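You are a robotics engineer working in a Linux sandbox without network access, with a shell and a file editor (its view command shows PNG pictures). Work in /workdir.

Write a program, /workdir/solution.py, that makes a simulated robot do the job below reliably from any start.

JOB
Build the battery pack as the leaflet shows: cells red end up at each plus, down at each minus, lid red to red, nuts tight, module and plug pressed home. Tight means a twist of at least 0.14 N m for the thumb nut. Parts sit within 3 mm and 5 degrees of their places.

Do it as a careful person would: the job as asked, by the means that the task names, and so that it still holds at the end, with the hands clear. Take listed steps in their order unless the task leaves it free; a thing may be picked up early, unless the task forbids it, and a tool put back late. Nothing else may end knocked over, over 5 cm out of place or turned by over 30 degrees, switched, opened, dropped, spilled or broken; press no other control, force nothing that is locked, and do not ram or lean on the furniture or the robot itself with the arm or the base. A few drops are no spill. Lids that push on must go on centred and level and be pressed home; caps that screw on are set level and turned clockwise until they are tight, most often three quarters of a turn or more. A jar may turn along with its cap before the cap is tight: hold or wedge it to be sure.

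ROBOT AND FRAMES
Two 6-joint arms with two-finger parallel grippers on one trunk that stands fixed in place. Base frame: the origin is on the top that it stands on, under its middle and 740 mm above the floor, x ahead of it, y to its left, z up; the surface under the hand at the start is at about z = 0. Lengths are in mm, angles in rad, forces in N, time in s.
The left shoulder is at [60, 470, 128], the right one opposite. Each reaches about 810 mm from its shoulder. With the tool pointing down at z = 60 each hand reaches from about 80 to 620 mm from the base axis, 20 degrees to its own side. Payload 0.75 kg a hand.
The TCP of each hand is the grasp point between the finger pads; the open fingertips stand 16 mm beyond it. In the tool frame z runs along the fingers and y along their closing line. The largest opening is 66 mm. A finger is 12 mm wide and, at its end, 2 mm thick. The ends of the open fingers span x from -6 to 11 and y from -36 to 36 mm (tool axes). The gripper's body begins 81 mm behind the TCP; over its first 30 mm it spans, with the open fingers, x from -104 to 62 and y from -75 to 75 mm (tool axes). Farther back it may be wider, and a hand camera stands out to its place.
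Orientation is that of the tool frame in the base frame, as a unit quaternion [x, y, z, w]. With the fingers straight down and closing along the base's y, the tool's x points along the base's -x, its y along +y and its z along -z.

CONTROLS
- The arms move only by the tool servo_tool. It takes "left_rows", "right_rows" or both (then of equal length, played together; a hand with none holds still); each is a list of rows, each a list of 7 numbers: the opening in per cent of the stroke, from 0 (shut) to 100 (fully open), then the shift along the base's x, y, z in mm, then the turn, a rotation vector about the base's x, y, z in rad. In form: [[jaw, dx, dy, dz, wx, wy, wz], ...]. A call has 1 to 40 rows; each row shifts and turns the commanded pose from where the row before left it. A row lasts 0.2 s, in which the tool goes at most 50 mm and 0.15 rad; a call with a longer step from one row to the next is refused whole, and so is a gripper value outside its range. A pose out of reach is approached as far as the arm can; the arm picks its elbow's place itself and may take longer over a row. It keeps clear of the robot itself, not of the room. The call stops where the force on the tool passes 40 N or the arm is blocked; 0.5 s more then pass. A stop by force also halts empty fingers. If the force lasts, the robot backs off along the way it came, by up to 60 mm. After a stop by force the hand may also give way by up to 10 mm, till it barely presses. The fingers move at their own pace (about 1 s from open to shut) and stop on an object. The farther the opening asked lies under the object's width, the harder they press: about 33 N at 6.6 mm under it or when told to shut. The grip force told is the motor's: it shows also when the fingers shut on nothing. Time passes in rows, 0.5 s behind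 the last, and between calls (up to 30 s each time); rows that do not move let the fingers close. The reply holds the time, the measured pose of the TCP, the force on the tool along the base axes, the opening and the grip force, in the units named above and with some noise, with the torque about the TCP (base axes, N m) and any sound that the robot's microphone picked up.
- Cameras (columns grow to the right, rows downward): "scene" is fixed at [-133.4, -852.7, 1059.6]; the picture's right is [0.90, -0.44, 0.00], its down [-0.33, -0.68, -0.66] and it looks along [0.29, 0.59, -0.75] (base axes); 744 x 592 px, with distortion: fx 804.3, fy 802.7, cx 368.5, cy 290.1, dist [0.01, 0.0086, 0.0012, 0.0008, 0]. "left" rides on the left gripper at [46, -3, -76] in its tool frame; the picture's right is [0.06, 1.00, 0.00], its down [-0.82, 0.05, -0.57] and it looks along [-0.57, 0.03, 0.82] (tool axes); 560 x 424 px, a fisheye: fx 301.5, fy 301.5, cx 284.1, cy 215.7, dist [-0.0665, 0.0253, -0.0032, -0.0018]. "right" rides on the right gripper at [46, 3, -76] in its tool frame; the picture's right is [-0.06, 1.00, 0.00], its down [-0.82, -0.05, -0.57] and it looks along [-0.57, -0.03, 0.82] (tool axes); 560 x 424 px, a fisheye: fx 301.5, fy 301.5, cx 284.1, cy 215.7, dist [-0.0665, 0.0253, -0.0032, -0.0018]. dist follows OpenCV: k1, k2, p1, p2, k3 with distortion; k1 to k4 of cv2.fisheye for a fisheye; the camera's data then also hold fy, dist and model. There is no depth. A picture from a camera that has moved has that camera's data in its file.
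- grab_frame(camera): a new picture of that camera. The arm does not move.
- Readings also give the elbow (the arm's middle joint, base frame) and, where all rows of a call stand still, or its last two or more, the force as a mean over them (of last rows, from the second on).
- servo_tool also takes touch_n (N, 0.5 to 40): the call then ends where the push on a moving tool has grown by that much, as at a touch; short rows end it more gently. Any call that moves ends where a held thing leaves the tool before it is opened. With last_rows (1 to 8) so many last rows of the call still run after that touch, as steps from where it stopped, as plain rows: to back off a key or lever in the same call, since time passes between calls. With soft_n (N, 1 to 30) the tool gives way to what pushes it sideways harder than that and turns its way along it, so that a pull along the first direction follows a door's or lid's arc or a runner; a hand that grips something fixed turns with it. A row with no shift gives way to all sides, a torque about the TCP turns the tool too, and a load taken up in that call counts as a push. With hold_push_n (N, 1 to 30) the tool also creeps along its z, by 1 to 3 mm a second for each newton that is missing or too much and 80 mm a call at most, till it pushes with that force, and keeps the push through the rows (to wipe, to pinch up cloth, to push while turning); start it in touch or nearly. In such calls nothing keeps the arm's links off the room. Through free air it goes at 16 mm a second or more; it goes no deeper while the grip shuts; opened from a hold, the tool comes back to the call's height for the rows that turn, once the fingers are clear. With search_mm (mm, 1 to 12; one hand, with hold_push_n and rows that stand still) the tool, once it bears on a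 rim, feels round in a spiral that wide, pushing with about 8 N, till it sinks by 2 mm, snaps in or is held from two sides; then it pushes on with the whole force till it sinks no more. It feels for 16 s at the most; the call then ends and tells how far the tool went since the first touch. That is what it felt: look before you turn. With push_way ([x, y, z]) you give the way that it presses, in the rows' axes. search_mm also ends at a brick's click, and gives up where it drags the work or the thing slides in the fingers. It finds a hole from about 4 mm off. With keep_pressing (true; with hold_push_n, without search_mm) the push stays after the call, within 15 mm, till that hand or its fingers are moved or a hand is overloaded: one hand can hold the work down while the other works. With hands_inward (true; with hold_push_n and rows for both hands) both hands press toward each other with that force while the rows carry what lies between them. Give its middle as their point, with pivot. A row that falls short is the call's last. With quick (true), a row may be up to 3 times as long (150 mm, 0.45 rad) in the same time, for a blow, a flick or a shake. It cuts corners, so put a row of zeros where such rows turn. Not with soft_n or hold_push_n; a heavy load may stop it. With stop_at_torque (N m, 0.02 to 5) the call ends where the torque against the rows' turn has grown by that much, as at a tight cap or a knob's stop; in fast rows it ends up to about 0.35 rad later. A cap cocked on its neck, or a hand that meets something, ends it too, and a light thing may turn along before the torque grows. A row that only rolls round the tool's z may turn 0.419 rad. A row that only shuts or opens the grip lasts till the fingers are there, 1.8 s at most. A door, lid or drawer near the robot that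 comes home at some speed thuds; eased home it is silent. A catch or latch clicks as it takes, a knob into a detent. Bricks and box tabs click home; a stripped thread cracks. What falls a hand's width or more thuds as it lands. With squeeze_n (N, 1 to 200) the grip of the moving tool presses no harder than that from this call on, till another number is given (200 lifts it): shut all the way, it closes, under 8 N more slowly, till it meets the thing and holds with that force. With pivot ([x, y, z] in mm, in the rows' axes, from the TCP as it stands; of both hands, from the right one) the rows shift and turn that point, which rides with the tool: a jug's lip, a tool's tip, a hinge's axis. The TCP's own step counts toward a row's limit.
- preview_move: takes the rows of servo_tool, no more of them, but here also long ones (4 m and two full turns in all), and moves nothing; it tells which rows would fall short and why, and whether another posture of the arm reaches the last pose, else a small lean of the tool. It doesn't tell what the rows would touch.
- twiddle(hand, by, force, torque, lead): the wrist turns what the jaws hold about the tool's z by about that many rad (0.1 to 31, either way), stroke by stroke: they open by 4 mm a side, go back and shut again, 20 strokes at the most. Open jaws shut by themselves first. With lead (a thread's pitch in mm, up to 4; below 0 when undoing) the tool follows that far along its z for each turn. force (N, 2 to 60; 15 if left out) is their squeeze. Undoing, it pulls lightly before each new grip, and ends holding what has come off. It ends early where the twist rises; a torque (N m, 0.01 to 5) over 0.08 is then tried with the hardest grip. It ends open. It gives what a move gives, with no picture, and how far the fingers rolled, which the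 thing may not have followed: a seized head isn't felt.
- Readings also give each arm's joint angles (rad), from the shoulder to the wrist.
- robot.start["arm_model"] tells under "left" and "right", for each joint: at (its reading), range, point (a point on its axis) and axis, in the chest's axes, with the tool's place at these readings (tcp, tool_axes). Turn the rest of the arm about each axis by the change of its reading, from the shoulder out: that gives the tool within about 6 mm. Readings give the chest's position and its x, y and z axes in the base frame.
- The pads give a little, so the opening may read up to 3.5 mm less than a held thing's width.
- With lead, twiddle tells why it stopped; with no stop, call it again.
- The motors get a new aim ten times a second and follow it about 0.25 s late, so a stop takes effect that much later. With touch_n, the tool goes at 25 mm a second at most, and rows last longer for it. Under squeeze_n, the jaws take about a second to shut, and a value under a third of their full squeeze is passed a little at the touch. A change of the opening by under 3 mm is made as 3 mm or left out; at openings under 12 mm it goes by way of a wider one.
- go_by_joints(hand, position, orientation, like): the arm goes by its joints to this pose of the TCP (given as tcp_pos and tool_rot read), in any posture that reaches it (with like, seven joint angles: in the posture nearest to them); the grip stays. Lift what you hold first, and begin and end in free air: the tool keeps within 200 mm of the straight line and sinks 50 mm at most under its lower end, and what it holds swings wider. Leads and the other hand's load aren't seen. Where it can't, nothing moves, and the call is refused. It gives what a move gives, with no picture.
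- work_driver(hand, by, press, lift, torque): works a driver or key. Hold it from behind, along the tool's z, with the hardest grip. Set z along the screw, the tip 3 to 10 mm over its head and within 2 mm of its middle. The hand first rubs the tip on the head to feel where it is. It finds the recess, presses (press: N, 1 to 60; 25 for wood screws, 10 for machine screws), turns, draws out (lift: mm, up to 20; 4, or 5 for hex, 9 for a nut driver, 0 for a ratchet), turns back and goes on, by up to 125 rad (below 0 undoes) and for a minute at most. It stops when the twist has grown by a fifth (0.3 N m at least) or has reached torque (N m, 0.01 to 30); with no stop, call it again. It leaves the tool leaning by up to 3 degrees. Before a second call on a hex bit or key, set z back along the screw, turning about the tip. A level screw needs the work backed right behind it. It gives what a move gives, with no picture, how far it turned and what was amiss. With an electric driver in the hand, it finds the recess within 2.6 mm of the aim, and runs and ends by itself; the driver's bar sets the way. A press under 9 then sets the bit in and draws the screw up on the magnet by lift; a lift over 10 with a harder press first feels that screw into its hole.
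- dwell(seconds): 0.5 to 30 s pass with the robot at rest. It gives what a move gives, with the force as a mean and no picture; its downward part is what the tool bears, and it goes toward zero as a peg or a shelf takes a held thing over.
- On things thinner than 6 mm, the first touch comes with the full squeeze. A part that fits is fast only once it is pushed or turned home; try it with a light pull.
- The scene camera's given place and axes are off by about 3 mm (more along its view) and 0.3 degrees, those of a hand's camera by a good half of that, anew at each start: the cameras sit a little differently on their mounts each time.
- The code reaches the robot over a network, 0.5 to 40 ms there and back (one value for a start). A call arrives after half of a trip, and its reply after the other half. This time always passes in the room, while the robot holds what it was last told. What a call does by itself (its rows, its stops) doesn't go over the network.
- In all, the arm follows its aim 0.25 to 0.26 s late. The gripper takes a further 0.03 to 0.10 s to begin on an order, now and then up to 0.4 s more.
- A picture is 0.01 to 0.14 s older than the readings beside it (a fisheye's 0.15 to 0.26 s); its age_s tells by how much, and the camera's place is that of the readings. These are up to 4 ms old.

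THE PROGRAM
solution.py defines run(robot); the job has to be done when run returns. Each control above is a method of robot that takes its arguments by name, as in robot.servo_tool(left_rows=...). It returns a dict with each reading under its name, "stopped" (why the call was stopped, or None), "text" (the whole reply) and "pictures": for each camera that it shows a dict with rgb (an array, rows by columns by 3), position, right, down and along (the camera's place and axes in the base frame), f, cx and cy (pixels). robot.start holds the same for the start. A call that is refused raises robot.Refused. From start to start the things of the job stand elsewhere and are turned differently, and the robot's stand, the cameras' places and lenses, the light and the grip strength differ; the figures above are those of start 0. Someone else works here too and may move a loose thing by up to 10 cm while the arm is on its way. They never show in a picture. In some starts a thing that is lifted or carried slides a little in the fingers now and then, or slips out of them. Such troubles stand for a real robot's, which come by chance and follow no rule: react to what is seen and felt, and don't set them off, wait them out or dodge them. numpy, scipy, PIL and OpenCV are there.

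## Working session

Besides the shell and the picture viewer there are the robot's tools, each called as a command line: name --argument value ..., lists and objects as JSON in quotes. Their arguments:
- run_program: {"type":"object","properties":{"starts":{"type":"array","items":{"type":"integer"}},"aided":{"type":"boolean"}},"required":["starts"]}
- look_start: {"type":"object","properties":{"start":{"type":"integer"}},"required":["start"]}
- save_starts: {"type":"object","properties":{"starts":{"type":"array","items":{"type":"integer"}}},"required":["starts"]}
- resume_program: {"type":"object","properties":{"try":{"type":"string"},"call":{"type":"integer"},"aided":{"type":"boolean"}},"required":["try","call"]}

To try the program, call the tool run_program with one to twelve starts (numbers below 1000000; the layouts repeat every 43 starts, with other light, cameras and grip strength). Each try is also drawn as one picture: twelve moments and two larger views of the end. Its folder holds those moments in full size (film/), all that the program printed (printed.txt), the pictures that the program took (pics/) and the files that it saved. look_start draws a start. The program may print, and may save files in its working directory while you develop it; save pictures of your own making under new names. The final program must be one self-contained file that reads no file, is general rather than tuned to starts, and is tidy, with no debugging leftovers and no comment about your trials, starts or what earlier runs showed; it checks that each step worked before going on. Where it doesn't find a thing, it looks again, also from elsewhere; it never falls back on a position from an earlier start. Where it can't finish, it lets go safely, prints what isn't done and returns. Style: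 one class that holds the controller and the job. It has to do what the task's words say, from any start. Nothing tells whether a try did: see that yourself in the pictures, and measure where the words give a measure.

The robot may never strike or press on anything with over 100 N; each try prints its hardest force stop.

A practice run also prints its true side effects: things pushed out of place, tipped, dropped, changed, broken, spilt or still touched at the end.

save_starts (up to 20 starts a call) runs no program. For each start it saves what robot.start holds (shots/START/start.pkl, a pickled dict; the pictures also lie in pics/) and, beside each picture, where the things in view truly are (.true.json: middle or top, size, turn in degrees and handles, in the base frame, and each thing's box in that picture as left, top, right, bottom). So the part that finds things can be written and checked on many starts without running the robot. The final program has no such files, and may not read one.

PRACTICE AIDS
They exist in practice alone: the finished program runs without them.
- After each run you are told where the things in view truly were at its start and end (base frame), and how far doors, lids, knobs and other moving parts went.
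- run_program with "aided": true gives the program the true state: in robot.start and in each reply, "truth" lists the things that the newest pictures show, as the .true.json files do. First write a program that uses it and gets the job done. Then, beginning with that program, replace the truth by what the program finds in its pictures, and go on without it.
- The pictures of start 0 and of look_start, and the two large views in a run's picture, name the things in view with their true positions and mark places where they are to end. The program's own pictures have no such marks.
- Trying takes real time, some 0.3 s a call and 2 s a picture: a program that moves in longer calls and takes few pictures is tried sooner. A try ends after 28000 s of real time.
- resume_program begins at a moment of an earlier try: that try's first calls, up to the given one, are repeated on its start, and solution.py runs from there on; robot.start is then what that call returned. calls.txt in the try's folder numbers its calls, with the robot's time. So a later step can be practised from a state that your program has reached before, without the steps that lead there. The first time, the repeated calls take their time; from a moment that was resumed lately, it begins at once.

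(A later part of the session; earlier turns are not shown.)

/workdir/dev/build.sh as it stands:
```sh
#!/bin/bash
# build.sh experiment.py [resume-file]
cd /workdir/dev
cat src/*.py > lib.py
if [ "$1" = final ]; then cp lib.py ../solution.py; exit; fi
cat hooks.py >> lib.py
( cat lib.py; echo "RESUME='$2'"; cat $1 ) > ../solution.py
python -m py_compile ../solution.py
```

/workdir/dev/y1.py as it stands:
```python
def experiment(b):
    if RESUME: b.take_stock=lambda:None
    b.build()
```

```bash
cd /workdir/dev; cat src/55_motion* src/60_plan*
```

```text
    # ------------------------------------------------------------ moving

    def call(self, control, **arguments):
        reply = getattr(self.robot, control)(**arguments)
        self.snaps += any(line.startswith("heard") and "snap" in line for line in reply["text"].splitlines())
        for hand in self.hands:
            axes = Rotation.from_quat(reply[hand.name + "_tool_rot"]).as_matrix()
            joints = solve_joints(pose(reply[hand.name + "_tcp_pos"] - hand.shoulder, axes))
            if length(joints - hand.joints) > 0.004 or hand.name in str(arguments):
                self.set_joints(hand, joints)
            hand.opening, hand.angles = reply[hand.name + "_grip_width"], reply[hand.name + "_joint angles"]
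            hand.force, hand.torque = (np.array(reply[hand.name + name]) for name in ("_force", "_torque"))
        return reply

    @staticmethod
    def lose_command(hand):
        """After a stop, the arm's commanded pose is known only roughly."""
        hand.command, hand.in_step = hand.joints + droop(hand.joints), False
        hand.bias, hand.way = np.zeros(6), np.zeros(6)

    def get_in_step(self, hand):
        """In free air, commands the arm to where it is, so that the commanded pose is known again."""
        self.lose_command(hand)
        tool, hand.in_step = pose(hand.shoulder) @ chain(hand.command)[-1], True
        self.call("go_by_joints", hand=hand.name, position=tool[:3, 3].tolist(), like=list(hand.angles),
                  orientation=Rotation.from_matrix(tool[:3, :3]).as_quat().tolist())

    def send(self, hand, aims, **options):
        """Commands these joint angles, one a row."""
        for first in range(0, len(aims), 40):
            batch = aims[first:first + 40]
            tools = np.array([chain(joints)[-1] for joints in (hand.command, *batch)])
            turns = Rotation.from_matrix(tools[1:, :3, :3] @ tools[:-1, :3, :3].transpose(0, 2, 1)).as_rotvec()
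            rows = np.c_[np.full(len(batch), hand.jaw), np.diff(tools[:, :3, 3], axis=0), turns]
            reply = self.call("servo_tool", **{hand.name + "_rows": rows.tolist()}, **options)
            hand.command = batch[-1]
            if reply["stopped"]:
                self.lose_command(hand)
                raise Setback(f"the {hand.name} arm was stopped: {reply['stopped']}")
        return reply

    @staticmethod
    def learn_play(hand, before, way):
        """In free air a joint that has moved trails its command by all its play, any other by no more than that."""
        slack = hand.command - hand.joints - droop(hand.joints) - hand.bias
        moved = (abs(hand.joints - before) > 0.002) & (way != 0)
        turned = moved & (way == -hand.way)
        hand.play = (hand.play + 0.1 * turned * (slack * way - hand.play)).clip(0.4 * PLAY, 2.5 * PLAY)
        hand.bias = hand.bias + slack - np.where(moved, way * hand.play, slack.clip(-hand.play, hand.play))
        hand.way = np.where(moved, way, hand.way)

    def drive(self, hand, path, speed=180.0, free=True):
        """Takes the joints along a path, leading each by its play."""
        before, points = hand.joints, np.array([hand.joints, *path])
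        points = np.concatenate([points[:1], *[np.linspace(a, b, 2 + int(length(b - a) / 0.05))[1:]
                                               for a, b in zip(points, points[1:])]])
        tools = np.array([chain(joints)[-1] for joints in points])
        cost = np.maximum.reduce([length(np.diff(tools[:, :3, 3], axis=0)), 330 * abs(np.diff(points, axis=0)).max(1),
                                  330 * length(np.diff(tools[:, :3, :3], axis=0).reshape(-1, 9)) / np.sqrt(2)])
        done = np.r_[0, np.cumsum(cost + 1e-9)]
        stops = np.column_stack([np.interp(ramp(done[-1], speed) * done[-1], done, column) for column in points.T])
        ways = np.sign(np.gradient(stops, axis=0)) * (np.ptp(stops, axis=0) > 0.001)
        aims = [stop + droop(stop) + hand.bias + hand.play * way for stop, way in zip(stops, ways)]
        self.send(hand, np.array([*aims, aims[-1]]))
        if free:
            self.learn_play(hand, before, ways[-1])

    def glide(self, hand, tool, speed=60.0, free=True):
        """Moves the tool along a straight line."""
        start = self.where(hand)
        way = untwist(inverse(start) @ tool)
        shares = np.linspace(0, 1, 2 + int(length(way[:3]) / 10))[1:]
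        path = self.joints_for(hand, np.array([start @ twist(way * share) for share in shares]))
        if (path < JOINT_LOW - 0.2).any() or (abs(path) > 3.04).any():
            raise Setback(f"out of the {hand.name} arm's reach")
        self.drive(hand, path, speed, free)

    def nudge(self, hand, point, place, speed=25.0, free=True):
        """Brings a point of the tool to a place by a pure shift of the command, which is finer than its turns."""
        before, now = hand.joints, apply(self.where(hand), point)
        tool, shift = chain(hand.command)[-1], (place - now) @ self.foot(hand)[:3, :3]
        aim, *beside = solve_joints(np.array([pose(shift + step) @ tool for step in (0 * X, X, Y, Z)]))
        centre = aim - droop(before + aim - hand.command) - hand.bias - before
        effect = np.array([apply(self.tool_at(hand, before + (aim - hand.command) / 2 + step), point)
                           for step in 1e-3 * np.r_[np.zeros((1, 6)), np.eye(6)]])
        effect, extra = 1e3 * (effect[1:] - effect[0]), np.zeros(3)
        slack = hand.command - before - droop(before) - hand.bias
        high, low = (hand.play * np.where(side * slack > 0, 1, 0.7) for side in (1, -1))
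        for spread in (5, 2, 0.8, 0.3, 0.1):
            tries = extra + spread * self.random.standard_normal((1500, 3))
            pull = centre + tries @ (beside - aim)
            miss = (now + (pull - pull.clip(-low, high)) @ effect - place) * [1, 1, 0.5]
            extra = tries[((miss ** 2).sum(1) + 0.002 * (tries ** 2).sum(1)).argmin()]
        aims = solve_joints(np.array([pose(share * shift + min(1, 2 * share) * extra) @ tool
                                      for share in (*ramp(length(shift), speed)[1:], 1)]))
        self.send(hand, aims)
        if free:
            self.learn_play(hand, before, np.sign(hand.joints - before))

    def set_jaw(self, hand, opening, **options):
        hand.jaw = float(np.clip(100 * opening / STROKE, 0, 100))
        self.send(hand, np.array([hand.command] * 2), **options)

    def pushing(self, hand, joints, point, force):
        """The command with which the arm stays in this posture while a point of the tool pushes straight down."""
        lever = adjoint(pose(-apply(self.where(hand), point))) @ self.motion(hand)[:, hand.slot][:, :6]
        lead = -force * lever[2] * COMPLIANCE
        return joints + droop(joints) + hand.bias + lead + lead.clip(-hand.play, hand.play)

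    # ------------------------------------------------------------ keeping clear

    def arm_balls(self, hand, joints):
        """Balls that fill an arm's two long links, in the base frame."""
        frames = [self.foot(hand) @ frame for frame in chain(joints + hand.error[:6])]
        centres = np.concatenate([np.linspace(frames[a][:3, 3], frames[b][:3, 3], 7)[1:] for a, b in ((1, 2), (2, 4))])
        return np.c_[centres, np.repeat([55, 42], 6)][2:]

    def clearance(self, hand, centres, radii, ignore=()):
        """For each set of balls, its least gap to the parts, the fixtures and the other arm (not to the table)."""
        least = np.full(len(centres), 60.0)
        for shape, where in self.scene(ignore) + [thing for part in self.parts if part not in ignore for thing in part.ghost]:
            local = apply(inverse(where), centres)
            near = length(np.maximum(abs(local - shape.middle) - (shape.high - shape.middle), 0)) - radii < least[:, None]
            gap = np.full(near.shape, np.inf)
            gap[near] = gaps(shape, local[near])
            least = np.minimum(least, (gap - radii).min(1))
        if hand:
            other = self.hands[hand is self.hands[0]]
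            for ball in [*self.arm_balls(other, other.joints), np.r_[apply(self.where(other), (0, 0, -90)), 125]]:
                least = np.minimum(least, (length(centres - ball[:3]) - radii).min(1) - ball[3])
        return least

    def carried_balls(self, hand):
        balls = hand_balls(hand.opening)
        if hand.held:
            load = part_balls(hand.held.shape)
            balls = np.r_[balls, np.c_[apply(hand.held.local, load[:, :3]), load[:, 3]]]
        return balls

    def room(self, hand, tools):
        """The gap that hand and load have at each of these poses; none at all if the pose is out of reach."""
        joints, balls = self.joints_for(hand, tools), self.carried_balls(hand)
        gap = self.clearance(None, np.array([apply(tool, balls[:, :3]) for tool in tools]), balls[:, 3], [hand.held])
        return np.where(((joints > JOINT_LOW) & (joints < JOINT_HIGH)).all(1), gap, -np.inf)

    def passable(self, hand, path, gain=0.1):
        """Whether the arm keeps its distance along a path: from what it has at the ends, it must gain so much a mm."""
        points = np.array([hand.joints, *path])
        if ((points[1:-1] < JOINT_LOW) | (points[1:-1] > JOINT_HIGH)).any():
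            return False
        points = np.concatenate([np.linspace(a, b, 3 + int(length(b - a) / 0.05)) for a, b in zip(points, points[1:])])
        balls, tools = self.carried_balls(hand), np.array([self.tool_at(hand, joints) for joints in points])
        links = np.array([self.arm_balls(hand, joints) for joints in points])
        centres = np.concatenate([[apply(tool, balls[:, :3]) for tool in tools], links[..., :3]], 1)
        radii = np.r_[balls[:, 3], links[0, :, 3]]
        gap = np.minimum(self.clearance(hand, centres, radii, [hand.held]), (centres[..., 2] - radii).min(1))
        done = np.r_[0, np.cumsum(length(np.diff(centres[:, :len(balls)], axis=0)).max(1))]
        needed = np.minimum(np.minimum(gap[0] + gain * done, gap[-1] + gain * (done[-1] - done)) - 2, 22)
        return (gap >= needed).all()

    def lifted(self, hand, joints, height, draw_in=0.0):
        """The posture with the same turn of the tool in which hand and load are at least so high, within reach."""
        tool, balls = self.tool_at(hand, joints), self.carried_balls(hand)
        tool = raised(tool, max(0.0, height - (apply(tool, balls[:, :3])[:, 2] - balls[:, 3]).min()))
        wrist = apply(tool, -HAND * Z) - hand.shoulder
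        out = length(wrist[:2])
        tool[:2, 3] -= wrist[:2] * (1 - min(max(out - draw_in, 230), np.sqrt(585 ** 2 - wrist[2] ** 2)) / out)
        return self.joints_for(hand, tool).clip(JOINT_LOW, JOINT_HIGH)

    def route(self, hand, goal):
        """A clear path to a posture; a long one leads high over the table, where something may have been moved to."""
        start = hand.joints
        if length(self.tool_at(hand, goal)[:2, 3] - self.where(hand)[:2, 3]) < 60 and self.passable(hand, [goal]):
            return [goal]
        for gain in (0.1, 0.04):
            for height, draw_in in ((120, 0), (150, 0), (130, 60), (190, 30), (190, 120)):
                path = [self.lifted(hand, start, height, draw_in), self.lifted(hand, goal, height, draw_in), goal]
                if self.passable(hand, path, gain):
                    return path
        for _ in range(60):
            ends = [self.lifted(hand, joints, *self.random.uniform((90, 0), (220, 150))) for joints in (start, goal)]
            middle = (ends[0] + ends[1]) / 2 + self.random.normal(0, [0.4, 0.3, 0.3, 0.3, 0.3, 0.8])
            path = [ends[0], self.lifted(hand, middle.clip(JOINT_LOW, JOINT_HIGH), 130), ends[1], goal]
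            if self.passable(hand, path, 0.03):
                return path
        raise NoWay(f"no clear way for the {hand.name} arm")

    def park(self, hand):
        if length(hand.joints - PARKED) > 0.1:
            self.drive(hand, self.route(hand, PARKED))

    def travel(self, hand, tool):
        self.park(self.hands[hand is self.hands[0]])
        self.drive(hand, self.route(hand, self.joints_for(hand, tool)))

    # ------------------------------------------------------------ choosing grasps

    def grasp_costs(self, part, places, grasps):
        """For each hand, grasp and place of a part, how awkward it is to hold it there, and the best of its equals."""
        equals = EQUALS[part.kind]
        tools = np.array(places)[None, :, None] @ equals @ np.array([grasp.tool for grasp in grasps])[:, None, None]
        level = (abs(tools[..., 2, 1]) < 0.13) & (tools[..., 2, 2] < -0.45)
        costs = np.full((2, *level.shape), np.inf)
        for hand, cost in zip(self.hands, costs):
            if not level.any():
                break
            joints = np.stack([self.joints_for(hand, raised(tools[level], height)) for height in (0, 35)])
            room = np.minimum(joints - JOINT_LOW, JOINT_HIGH - joints).min(0)
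            strain = (0.3 * (1 - room / 0.25).clip(0) ** 2).sum(1) + 0.02 * abs(joints[0, :, 5])
            cost[level] = np.where(room.min(1) > 0, strain + 0.3 * (1 + tools[level][:, 2, 2]), np.inf)
            for grasp, some, tool in zip(grasps, cost, tools):
                within, balls = np.isfinite(some), hand_balls(grasp.opening)
                balls[-len(BODY_BALLS):, 3] += 6
                centres = balls[:, :3] @ tool[within][:, :3, :3].transpose(0, 2, 1) + tool[within][:, None, :3, 3]
                gap, above = np.zeros(len(centres)), (centres[..., 2] - balls[:, 3]).min(1) > 0.5
                gap[above] = self.clearance(None, centres[above], balls[:, 3], [part])
                some[within] += np.where(gap > 0.5, grasp.cost + 1 / gap.clip(0.5), np.inf)
        return costs.min(-1), costs.argmin(-1)

    def resting_seats(self, part):
        """Free places on the table where a part can wait for another grasp or the other hand."""
        count = 1 if part.kind == "nut" else 12
        places = np.array([pose((x, y, 0)) @ spin(Z, 2 * np.pi * (i + self.random.random()) / count) @ rest
                           for x in range(100, 420, 25) for y in range(-300, 301, 25) for i in range(count)
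                           for rest in RESTS[part.kind]])
        balls = part_balls(part.shape)
        centres = balls[:, :3] @ places[:, :3, :3].transpose(0, 2, 1) + places[:, None, :3, 3]
        gap = self.clearance(None, centres, balls[:, 3], [part])
        order = np.argsort(-np.minimum(gap, 30) + abs(places[:, 1, 3]) / 25 + 10 * self.random.random(len(gap)))
        return [make_seat(None, places[i], 0, 30) for i in order[:200] if gap[i] > 12]

    def plan(self, part, goal, relays=True):
        """The first leg of the easiest way to a seat: hand, grasp, the part's equals at both ends, and where it ends."""
        grasps, equals, seats, held = GRASPS[part.kind], EQUALS[part.kind], [goal], part.parent in self.hands
        if held:
            grasps = [*grasps, Record(**{**vars(part.parent.leg.grasp), "tool": inverse(part.local)})]
        for relayed in (False, True)[:1 + relays]:
            seats += self.resting_seats(part) if relayed else []
            places = [self.where(part), *[self.where(seat.parent) @ seat.local for seat in seats]]
            costs, best = self.grasp_costs(part, places, grasps)
            costs[..., 1] += [grasp.unsteady for grasp in grasps]
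            if held:
                costs[..., 0] = np.inf
                costs[self.hands.index(part.parent), -1, 0] = 0
            remaining = np.r_[0, np.full(len(seats) - 1, np.inf)]
            for _ in range(3):
                onward = (costs[..., 1:] + remaining).min(-1, keepdims=True)
                remaining[1:] = (costs[..., 2:] + onward).min((0, 1)) + 1.5
            total = costs[..., :1] + costs[..., 1:] + remaining
            if total.min() < 2.5:
                break
        hand, grasp, seat = np.unravel_index(total.argmin(), total.shape)
        first, last = equals[best[hand, grasp, [0, seat + 1]]]
        return Record(part=part, hand=self.hands[hand], grasp=grasps[grasp], first=first, last=last, seat=seats[seat],
                      cost=total.min())
```

```bash
cd /workdir/dev; cat src/65_find* src/70_skills*
```

```text
    # ------------------------------------------------------------ finding the parts

    def lose(self, part):
        """Forgets where a part is; what is built on the cradle stays with it."""
        if part is self.stand:
            for cell in self.known("cell"):
                if cell.parent is part:
                    self.lose(cell)
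        if part.parent not in self.hands:
            part.ghost = [(other.shape, self.where(other)) for other in self.known() if part in self.lineage(other)]
        part.hint, part.local, part.parent, part.seat = self.where(part)[:3, 3], None, None, None

    def spot(self, view, part):
        """Seeks a part that stands on the table by its colours, and corrects the filter with the sighting."""
        load = [other for other in self.parts if part in self.lineage(other)[:-1]]
        riders = [(other.shape, reduce(np.matmul, [link.local for link in self.lineage(other)[1:]])) for other in load]
        if part is self.stand and not load:
            riders = [(SHAPES["cell"], cell_in_stand(hole, False)) for hole in STAND_HOLES]
        maps, found = colour_maps(view, self.scene([part, *load])), []
        for rest in RESTS[part.kind]:
            score, place = detect(view, maps, [(part.shape, rest), *riders], self.random)
            found.append((score, on_table(place) @ rest))
        score, seen = max(found, key=lambda pair: pair[0])
        if score < (0.68 if riders else 0.8):
            part.hint = seen[:3, 3] if score > 0.6 else part.hint
            return False
        if part.local is None:
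            self.assign(part, None, seen, (50, 0.5, 0.05, 0.001))
            part.rough = True
        where = self.where(part)
        ray = where[:3, 3] - view.camera[:3, 3]
        across, blur = np.linalg.svd([ray])[2][1:], 0.7 + 1.5 * length(ray) / view.lens.f[0]
        slope = block_diag(across @ where[:3, :3], where[2, :3]) @ self.link(view.hand, part)
        miss = np.r_[across @ (seen - where)[:3, 3], np.arctan(np.tan(untwist(seen @ inverse(where))[5]))]
        spread = slope @ self.covariance @ slope.T + np.diag([blur, blur, 1.5 * blur / part.shape.radius]) ** 2
        if miss @ np.linalg.solve(spread, miss) > 30:
            return False
        gain = np.linalg.solve(spread, slope @ self.covariance).T
        self.correct(gain @ miss)
        self.covariance = self.covariance - gain @ spread @ gain.T
        view.camera = self.where(view.hand) @ view.hand.mount
        return True

    def discover(self, view):
        """Seeks in a picture the parts whose places aren't known."""
        absent = []
        for part in self.parts:
            if part.kind == "cell" and part.local is None and self.stand.local is not None and "cell" not in absent:
                self.count_cells(view)
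            if part.local is None and part.kind not in absent and not self.spot(view, part):
                absent.append(part.kind)
        self.refine(view)

    def count_cells(self, view):
        filled = [cell.local[:2, 3] for cell in self.known("cell") if cell.parent is self.stand]
        holes = [hole for hole in STAND_HOLES if all(length(place - hole) > 10 for place in filled)]
        missing, stand = [part for part in self.parts if part.kind == "cell" and part.local is None], self.where(self.stand)
        for cell, local in zip(missing, read_stand(view, self.scene(), stand, holes, self.random)):
            self.assign(cell, self.stand, stand @ local, (0.4, 0, 0.2, 0.01))

    def overview(self):
        for hand in self.hands:
            self.park(hand)
        return self.picture(self.scene_camera)

    def view_of(self, points, hands=None):
        """A picture from a hand that is brought where it sees these points best."""
        tools = np.array([pose(points.mean(0)) @ spin(Z, yaw) @ spin(Y, np.pi + lean) @ pose(-distance * Z)
                          for yaw in np.arange(16) * np.pi / 8 for lean in (0, 0.35, -0.35, 0.7) for distance in (150, 200)])
        options = []
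        for hand in hands or self.hands:
            shown = usable(hand.sight, project(hand.sight.lens, np.array([apply(inverse(tool @ hand.mount), points)
                                                                          for tool in tools])))
            costs = (length(self.joints_for(hand, tools) - hand.joints) / 3 + 8 * (1 + tools[:, 2, 2]) - 6 * shown.mean(1)
                     + 5 * bool(hand.held) + self.random.random(len(tools)) / 2)
            good = self.room(hand, tools) > 35
            options += [(cost, hand, tool) for cost, tool in zip(costs[good], tools[good])]
        for _, hand, tool in sorted(options, key=lambda option: option[0])[:6]:
            try:
                if not hand.held and hand.jaw < 100:
                    self.set_jaw(hand, STROKE)
                self.travel(hand, tool)
                return self.picture(hand)
            except NoWay:
                continue
        return None

    def outline(self, part):
        return apply(self.where(part), corners_of(part.shape))

    def find_missing(self):
        """Looks from ever more places, first where most of the table is still unexplained, till all parts are found."""
        grid = np.moveaxis(np.mgrid[-60:580:15, -540:541:15, 5:6], 0, -1)[:, :, 0]
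        unseen = np.zeros(grid.shape[:2])

        def near(point, reach):
            return np.exp(-(length(grid - point * (X + Y)) / reach) ** 2)

        for attempt in range(24):
            missing = [part for part in self.parts if part.local is None]
            if not missing:
                return
            if attempt % 12 == 0:
                unseen = (near(250 * X, 450) + 0.2) * (gaps_to(self.fixtures, grid) > 5)
                view = self.overview()
            else:
                worth = unseen * (1 + sum(30 * near(part.hint, 90) for part in missing if part.hint is not None))
                target = grid.reshape(-1, 3)[cv2.GaussianBlur(worth, (0, 0), 2).argmax()]
                unseen *= 1 - 0.9 * near(target, 90)
                view = self.view_of(target + 60 * np.array([X, -X, Y, -Y, 0 * X]))
                if view is None:
                    continue
                self.refine(view)
            self.discover(view)
            bare = cv2.erode(colour_maps(view, self.scene())[TABLE] * view.free, np.ones((5, 5)))
            unseen *= 1 - 0.95 * bare[pixels_of(view, grid)] * (length(grid - view.camera[:3, 3]) < 2.3 * view.lens.f[0])
        raise Impasse("can't find the " + ", ".join(part.kind for part in self.parts if part.local is None))

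    def take_stock(self):
        """Clears the view, finds the leaflet and the parts, and calibrates each arm on the large part nearest to it."""
        for hand in self.hands:
            self.get_in_step(hand)
            self.drive(hand, [np.r_[hand.joints[0], PARKED[1:5], hand.joints[5]], PARKED])
        overview = without_arms(self.overview(), make_view(self.robot.start["pictures"]["scene"]))
        self.find_leaflet(overview)
        self.discover(overview)
        for hand in self.hands:
            large = [part for part in self.known() if part.shape.radius > 60]
            for part in sorted(large, key=lambda part: length(self.where(part)[:3, 3] - hand.shoulder - 200 * X)):
                view = self.view_of(self.outline(part), [hand])
                if view and self.spot(view, part):
                    self.refine(view)
                    self.discover(view)
                    part.rough = False
                    break
        self.find_leaflet(overview)

    def find_leaflet(self, overview):
        overview.camera = self.where(self.scene_camera)
        score, place = detect_leaflet(overview, colour_maps(overview, TRUNK), self.random)
        if score > 0.6:
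            self.fixtures = [*TRUNK, (LEAFLET, on_table(place) @ LEAFLET_LEAN)]

    def inspect(self, part):
        """Finds a part anew, in a near picture that shows all of it."""
        view = self.view_of(self.outline(part))
        if view:
            self.lose(part)
            self.refine(view)
            self.discover(view)
        part.rough = False

    def confirm(self, view, part):
        """Makes sure that a part and what bears it are where they are thought to be."""
        for link in self.lineage(part):
            if self.seen(view, link) is False:
                self.lose(link)
                self.discover(view)
                raise Setback(f"the {link.kind} is not where it was")

    # ------------------------------------------------------------ taking and putting

    def holds(self, hand, width):
        return -4.5 < hand.opening - width < 2

    def watch(self, hand):
        """Looks at the held part, which may have slid in the fingers."""
        part, view = hand.held, self.picture(hand)
        if not self.holds(hand, hand.leg.grasp.width):
            raise Setback(f"the {part.kind} has slipped out of the fingers")
        before = self.snapshot()
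        for slide in (0.15, 1.5, 5, 12):
            self.restore(before)
            spread = adjoint(inverse(part.local)) @ np.diag([1, 0.05, 1, 0.002, 0.025, 0.002]) * slide
            spread[5] *= part.kind not in ("cell", "nut")
            self.covariance[part.slot, part.slot] += spread @ spread.T
            self.refine(view)
            if self.seen(view, part) and part.match > hand.match * (0.85 if slide < 1 else 0.7 if slide < 10 else 0):
                hand.match = part.match
                return view
        self.restore(before)
        raise Setback(f"the {part.kind} sits askew in the fingers")

    def centre(self, hand, point, place, within):
        """Nudges a point of the tool till it is this near to a place, measured along the table."""
        for _ in range(4):
            miss = apply(self.where(hand), point) - place
            if length(miss[:2]) < within and abs(miss[2]) < 1.5:
                break
            self.nudge(hand, point, place)

    def grip(self, hand, part, grasp, equal):
        """Comes down on a part with open fingers, looking on the way, and shuts them."""
        def tool(height=0.0):
            return raised(self.where(part) @ equal @ grasp.tool, height)

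        self.set_jaw(hand, grasp.opening)
        self.travel(hand, tool(55))
        self.confirm(self.look(hand), part)
        self.glide(hand, tool(25))
        self.confirm(self.look(hand), part)
        self.glide(hand, tool(8))
        self.nudge(hand, 10 * Z, apply(tool(), 10 * Z))
        self.centre(hand, 10 * Z, apply(tool(), 10 * Z), 1.5)
        self.set_jaw(hand, 0)
        if not self.holds(hand, grasp.width):
            self.set_jaw(hand, grasp.opening)
            self.lose(part)
            raise Setback(f"the fingers missed the {part.kind}")

    def take(self, leg):
        hand, part = leg.hand, leg.part
        hand.leg = leg
        self.grip(hand, part, leg.grasp, leg.first)
        lift, local = 75 if part.parent else 40, inverse(self.where(hand)) @ self.where(part) @ leg.first
        local[1, 3] -= apply(local, apply(leg.grasp.tool, 0 * Z))[1]
        self.assign(part, hand, self.where(hand) @ local, (0.7, 0.02, 0.7, 0.02))
        hand.held, hand.match = part, 0.5
        self.glide(hand, raised(self.where(hand), lift))
        self.watch(hand)

    def target(self, leg, height=0.0, aside=0 * X):
        return pose(aside + height * Z) @ self.where(leg.seat.parent) @ leg.seat.local @ leg.last

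    def misfit(self, leg):
        """How far the part's corners are from where they belong: along the table, and in height."""
        corners = corners_of(leg.part.shape)
        miss = apply(self.where(leg.part), corners) - apply(self.target(leg), corners)
        return length(miss[:, :2].mean(0)), abs(miss[:, 2]).max()

    def look_at_seat(self, leg):
        for bearer in self.lineage(leg.seat.parent)[:1]:
            self.loosen(bearer, 0.5, 0.005)
        self.confirm(self.watch(leg.hand), leg.seat.parent)

    def put(self, leg):
        """Lines the held part up over its seat and lowers it; where it catches, it is tried again a little aside."""
        hand, part, seat = leg.hand, leg.part, leg.seat
        hand.leg, push_fit = leg, part.kind in PUSH_FITS and seat.parent is self.lid
        sides = (30, -30) if seat.parent and part.shape.radius > 60 else (0,)
        hovers = np.array([self.target(leg, seat.hover) @ pose(side * Y) @ inverse(part.local) for side in sides])
        self.travel(hand, hovers[self.room(hand, hovers).argmax()])
        self.look_at_seat(leg)
        tip = -CELL_HALF * self.target(leg)[2, :3] * (part.kind == "cell" and bool(seat.parent))
        for ahead, across in np.multiply(ASIDE, 0.2 if push_fit else 1):
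            self.glide(hand, self.target(leg, seat.entry + 9) @ inverse(part.local))
            self.look_at_seat(leg)
            way = unit(np.cross(self.where(hand)[:3, 1], Z))
            aside = ahead * way + across * np.cross(Z, way)
            if seat.parent:
                self.glide(hand, self.target(leg, seat.entry + 5, aside) @ inverse(part.local), 20)
                self.centre(hand, apply(part.local, tip), apply(self.target(leg, seat.entry + 3, aside), tip), 0.8)
            if self.press(leg) if push_fit else self.lower(leg, tip, aside):
                return
        raise Setback(f"the {part.kind} doesn't go into its place")

    def lower(self, leg, tip, aside):
        """Lowers the held part's tip in stages, each with a second, harder push if need be; tells if it has arrived."""
        hand, point = leg.hand, apply(leg.part.local, tip)
        for height in np.linspace(leg.seat.entry + 3, -2, 2 + int(leg.seat.entry / 8))[1:]:
            place, aside = apply(self.target(leg, height, aside), tip), 0 * X
            for _ in range(2):
                self.nudge(hand, point, place, free=False)
                if (apply(self.where(hand), point) - place)[2] < 3 - min(height, 0):
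                    break
            else:
                return False
        self.look_at_seat(leg)
        return self.misfit(leg)[1] < 3.5

    def press(self, leg):
        """Sets the held part into its socket's mouth and pushes ever harder till it snaps; tells if it is home."""
        def push(force):
            self.send(hand, np.linspace(hand.command, self.pushing(hand, hand.joints, point, force), 4)[[1, 2, 3, 3, 3]])

        hand, point, snaps = leg.hand, leg.part.local[:3, 3], self.snaps
        self.nudge(hand, point, self.target(leg, leg.seat.entry - 3)[:3, 3], free=False)
        self.look_at_seat(leg)
        if self.snaps == snaps and self.misfit(leg)[0] > 1.2:
            return False
        for force in (10, 15, 20, 25, 30, 36, 42):
            if self.snaps == snaps and hand.force[2] < 28:
                push(force)
        push(15)
        push(0)
        if self.snaps == snaps:
            self.look_at_seat(leg)
        return self.snaps > snaps or self.misfit(leg)[1] < 1.5

    def let_go(self, leg):
        hand, part, seat = leg.hand, leg.part, leg.seat
        where = self.where(seat.parent) @ seat.local
        if seat.parent is None:
            now = self.where(part) @ inverse(leg.last)
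            where = pose((*now[:2, 3], where[2, 3]), turn(untwist(now @ inverse(where))[5] * Z) @ where[:3, :3])
        self.assign(part, seat.parent, where, (0.8, 0.01, 1.5, 0.02) if seat.parent else (2, 0.05, 0.05, 0.001), seat)
        hand.held = None
        self.set_jaw(hand, leg.grasp.opening)

    def release(self, leg):
        """Eases the arm, opens the fingers, draws back and sees whether the part stays in its seat."""
        hand = leg.hand
        self.nudge(hand, 10 * Z, apply(self.where(hand), 10 * Z), free=False)
        self.let_go(leg)
        self.glide(hand, raised(self.where(hand), 40))
        self.confirm(self.look(hand), leg.part)

    # ------------------------------------------------------------ tightening

    def over_nut(self, hand, nut, roll, height=0.0):
        """The posture in which a hand turns a nut, with its last joint at this angle."""
        return np.r_[self.joints_for(hand, raised(self.where(nut) @ TURNING_GRASP.tool, height))[:5], roll]

    def roll_range(self, hand, nut):
        """The longest stretch of the last joint over which the hand keeps clear while it turns a nut."""
        rolls, balls = np.arange(-2.6, 2.61, 0.2), hand_balls(TURNING_GRASP.opening)
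        body = balls[balls[:, 2] < -20]
        centres = np.array([apply(self.tool_at(hand, self.over_nut(hand, nut, roll)), body[:, :3]) for roll in rolls])
        gap = self.clearance(None, centres, body[:, 3], [nut])
        clear = np.r_[False, gap >= min(12, np.percentile(gap, 70)), False]
        starts, ends = np.flatnonzero(np.diff(clear)).reshape(-1, 2).T
        longest = (ends - starts).argmax()
        return rolls[starts[longest]], rolls[ends[longest] - 1]

    def roll(self, hand, joints, angle, pace, push):
        """Turns the last joint on from this posture while pushing down; gives the twist that the wrist then bears."""
        aim, count = self.pushing(hand, np.r_[joints[:5], hand.joints[5]], 0 * Z, push), int(np.ceil(angle / pace))
        aim[5] = hand.command[5]
        self.send(hand, aim + np.outer(np.arange(count + 3).clip(0, count) * angle / count, np.eye(6)[5]))
        return -hand.torque @ self.where(hand)[:3, 2]

    def regrip(self, hand, nut, roll):
        """Opens the fingers, turns the hand back, centres it on the nut and shuts the fingers again."""
        self.set_jaw(hand, TURNING_GRASP.opening)
        self.drive(hand, [self.over_nut(hand, nut, roll)], 400)
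        self.loosen(self.cradle, 1, 0.01)
        self.loosen(nut, 0.05, 0, 0.5)
        self.confirm(self.look(hand), nut)
        self.centre(hand, 10 * Z, apply(self.where(nut) @ TURNING_GRASP.tool, 10 * Z), 1.0)
        self.set_jaw(hand, 0)
        if not self.holds(hand, TURNING_GRASP.width):
            raise Setback("the fingers missed the nut")

    def tighten(self, nut):
        """Runs a nut down in long strokes, feels for its seat in short ones, and pulls it tight with fresh grips."""
        costs = self.grasp_costs(nut, [self.where(nut)], [TURNING_GRASP])[0]
        if np.isinf(costs.min()):
            raise Setback("can't reach a nut from above")
        hand, seat, idle, pulls = self.hands[costs.argmin()], nut.seat, [0.05], 0
        low, high = self.roll_range(hand, nut)
        self.set_jaw(hand, TURNING_GRASP.opening)
        self.travel(hand, self.tool_at(hand, self.over_nut(hand, nut, low, 35)))
        self.confirm(self.look(hand), nut)
        self.glide(hand, self.tool_at(hand, self.over_nut(hand, nut, low)))
        while pulls < 3:
            if seat.turned > 2 * RUN_DOWN:
                raise Impasse("a thumb nut doesn't get tight")
            self.regrip(hand, nut, self.random.uniform(low, low + 0.4))
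            posture = hand.joints
            if seat.turned < RUN_DOWN - 0.5:
                angle = min(high - posture[5], RUN_DOWN - seat.turned)
                idle.append(self.roll(hand, posture, angle, 0.3, 3))
                seat.turned += angle
                continue
            while hand.joints[5] < high:
                seat.turned += 0.2
                if self.roll(hand, posture, 0.2, 0.1, 3) > min(np.median(idle), 0.08) + 0.09:
                    pulls = pulls + 1 if hand.joints[5] < posture[5] + 0.9 else 1
                    self.roll(hand, posture, 0.2, 0.1, 6)
                    break
        self.set_jaw(hand, TURNING_GRASP.opening)
        self.glide(hand, raised(self.where(hand), 35))
        self.confirm(self.look(hand), nut)

    # ------------------------------------------------------------ the job

    def choose(self, step):
        """The easiest next leg for a step, among the loose parts of its kind that point the right way best."""
        loose = [part for part in self.known(step.kind) if all(part.seat is not other.seat for other in self.steps)]
        loose = [part for part in loose if part.parent in self.hands] or loose
        upright = [round(self.where(part)[2, 2] * step.seat.local[2, 2]) for part in loose]
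        loose = [part for part, value in zip(loose, upright) if value == max(upright)]
        for part in (self.cradle, *[self.lineage(part)[0] for part in loose]):
            if part.rough and part.parent is None:
                self.inspect(part)
                return None
        leg = min((self.plan(part, step.seat, relays=False) for part in loose), key=lambda leg: leg.cost)
        if leg.cost > 2.5:
            leg = min((self.plan(part, step.seat) for part in loose), key=lambda leg: leg.cost)
        if np.isinf(leg.cost):
            raise Setback(f"no way to bring the {step.kind} to its place")
        return leg

    def seated(self, step):
        return next((part for part in self.parts if part.seat is step.seat), None)

    def advance(self, step):
        if self.seated(step):
            self.tighten(self.seated(step))
            step.tight = True
        elif leg := self.choose(step):
            if not leg.hand.held:
                self.take(leg)
            self.put(leg)
            self.release(leg)

    def recover(self):
        """After a setback: a part that has reached its seat is let go, empty fingers open, and low hands rise."""
        for hand in self.hands:
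            if hand.held and not self.holds(hand, hand.leg.grasp.width):
                self.lose(hand.held)
                hand.held = None
            if hand.held and hand.leg.seat.parent in self.known() and max(self.misfit(hand.leg)) < 3:
                self.let_go(hand.leg)
            if not hand.held and hand.jaw == 0:
                self.set_jaw(hand, hand.opening + 12)
            if self.where(hand)[2, 3] < 150:
                self.glide(hand, raised(self.where(hand), 40), free=False)
            if not hand.in_step:
                self.get_in_step(hand)

    def undone(self):
        return [step for step in self.steps if step.tight is False or not self.seated(step)]

    def build(self):
        self.take_stock()
        setbacks = 0
        while self.undone() and setbacks < 25:
            try:
                self.find_missing()
                self.advance(self.undone()[0])
            except Setback as setback:
                print("Setback:", setback)
                setbacks += 1
                self.recover()
        for hand in self.hands:
            self.park(hand)


def run(robot):
    PackBuilder(robot).build()
```

```bash
cd /workdir/dev; sed -i "s/find_leaflet=traced('leaflet'/find_leaflet=traced('find_leaflet'/" hooks.py; ./build.sh y1.py; export OMP_NUM_THREADS=1; cat fake.py; cd /tmp && timeout 500 python /workdir/dev/fake.py 4 2>&1 | tail -20; tail -5 /tmp/log.txt
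```

```text
# kinematic stand-in for the robot: for crash tests only
import sys,os,pickle,json,importlib.util,numpy as np
from scipy.spatial.transform import Rotation
def load_solution(path='/workdir/solution.py'):
    sp=importlib.util.spec_from_file_location('solution',path);m=importlib.util.module_from_spec(sp);sys.modules['solution']=m;sp.loader.exec_module(m);return m
def shot(s):
    d=pickle.load(open(f'/workdir/shots/{s}/start.pkl','rb'));th={}
    for c in ['scene','left','right']:
        f=f'/workdir/shots/{s}/pics/000_{c}.true.json'
        if os.path.exists(f):
            for t in json.load(open(f))['things']: th[(t['name'],tuple(t['centre']))]=t
    d['truth']=list(th.values());return d
class Fake:
    class Refused(Exception): pass
    def __init__(s,n,m):
        s.start=shot(n);s.m=m;s.T={h:m.pose(s.start[h+'_tcp_pos'],Rotation.from_quat(s.start[h+'_tool_rot']).as_matrix()) for h in('left','right')};s.w={h:66.1 for h in s.T}
        s.M={h:m.inverse(s.T[h])@m.camera_pose(s.start['pictures'][h]) for h in s.T};s.rows=0
    def reply(s):
        r=dict(stopped=None,text='')
        for h,T in s.T.items(): r.update({h+'_tcp_pos':T[:3,3].copy(),h+'_tool_rot':Rotation.from_matrix(T[:3,:3]).as_quat(),h+'_grip_width':s.w[h],h+'_force':np.zeros(3),h+'_torque':np.zeros(3),h+"_finger_force":0,h+"_joint angles":[0]*7})
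        return r
    def servo_tool(s,**k):
        for h in s.T:
            for r in k.get(h+'_rows',[]):
                assert np.linalg.norm(r[1:4])<=50 and np.linalg.norm(r[4:])<=.15,r
                s.T[h]=s.m.pose(s.T[h][:3,3]+r[1:4],s.m.turn(r[4:])@s.T[h][:3,:3]);s.w[h]=r[0]*.661;s.rows+=1
        return s.reply()
    def go_by_joints(s,hand,position,orientation,like):
        s.T[hand]=s.m.pose(position,Rotation.from_quat(orientation).as_matrix());return s.reply()
    def preview_move(s,**k): return dict(text='')
    def grab_frame(s,camera):
        p=dict(s.start['pictures'][camera])
        if camera!='scene':
            C=s.T[camera]@s.M[camera];p.update(position=C[:3,3],right=C[:3,0],down=C[:3,1],along=C[:3,2])
        return dict(pictures={camera:p},truth=[],text='')
if __name__=='__main__':
    os.makedirs('/tmp/fake',exist_ok=True);os.chdir('/tmp/fake');m=load_solution();m.run(Fake(int(sys.argv[1]),m))
^^^^^^^^^^^^
solution.Impasse: repeated: the cell is not where it was

4 setbacks; real 133 stail: cannot open '/tmp/log.txt' for reading: No such file or directory
```

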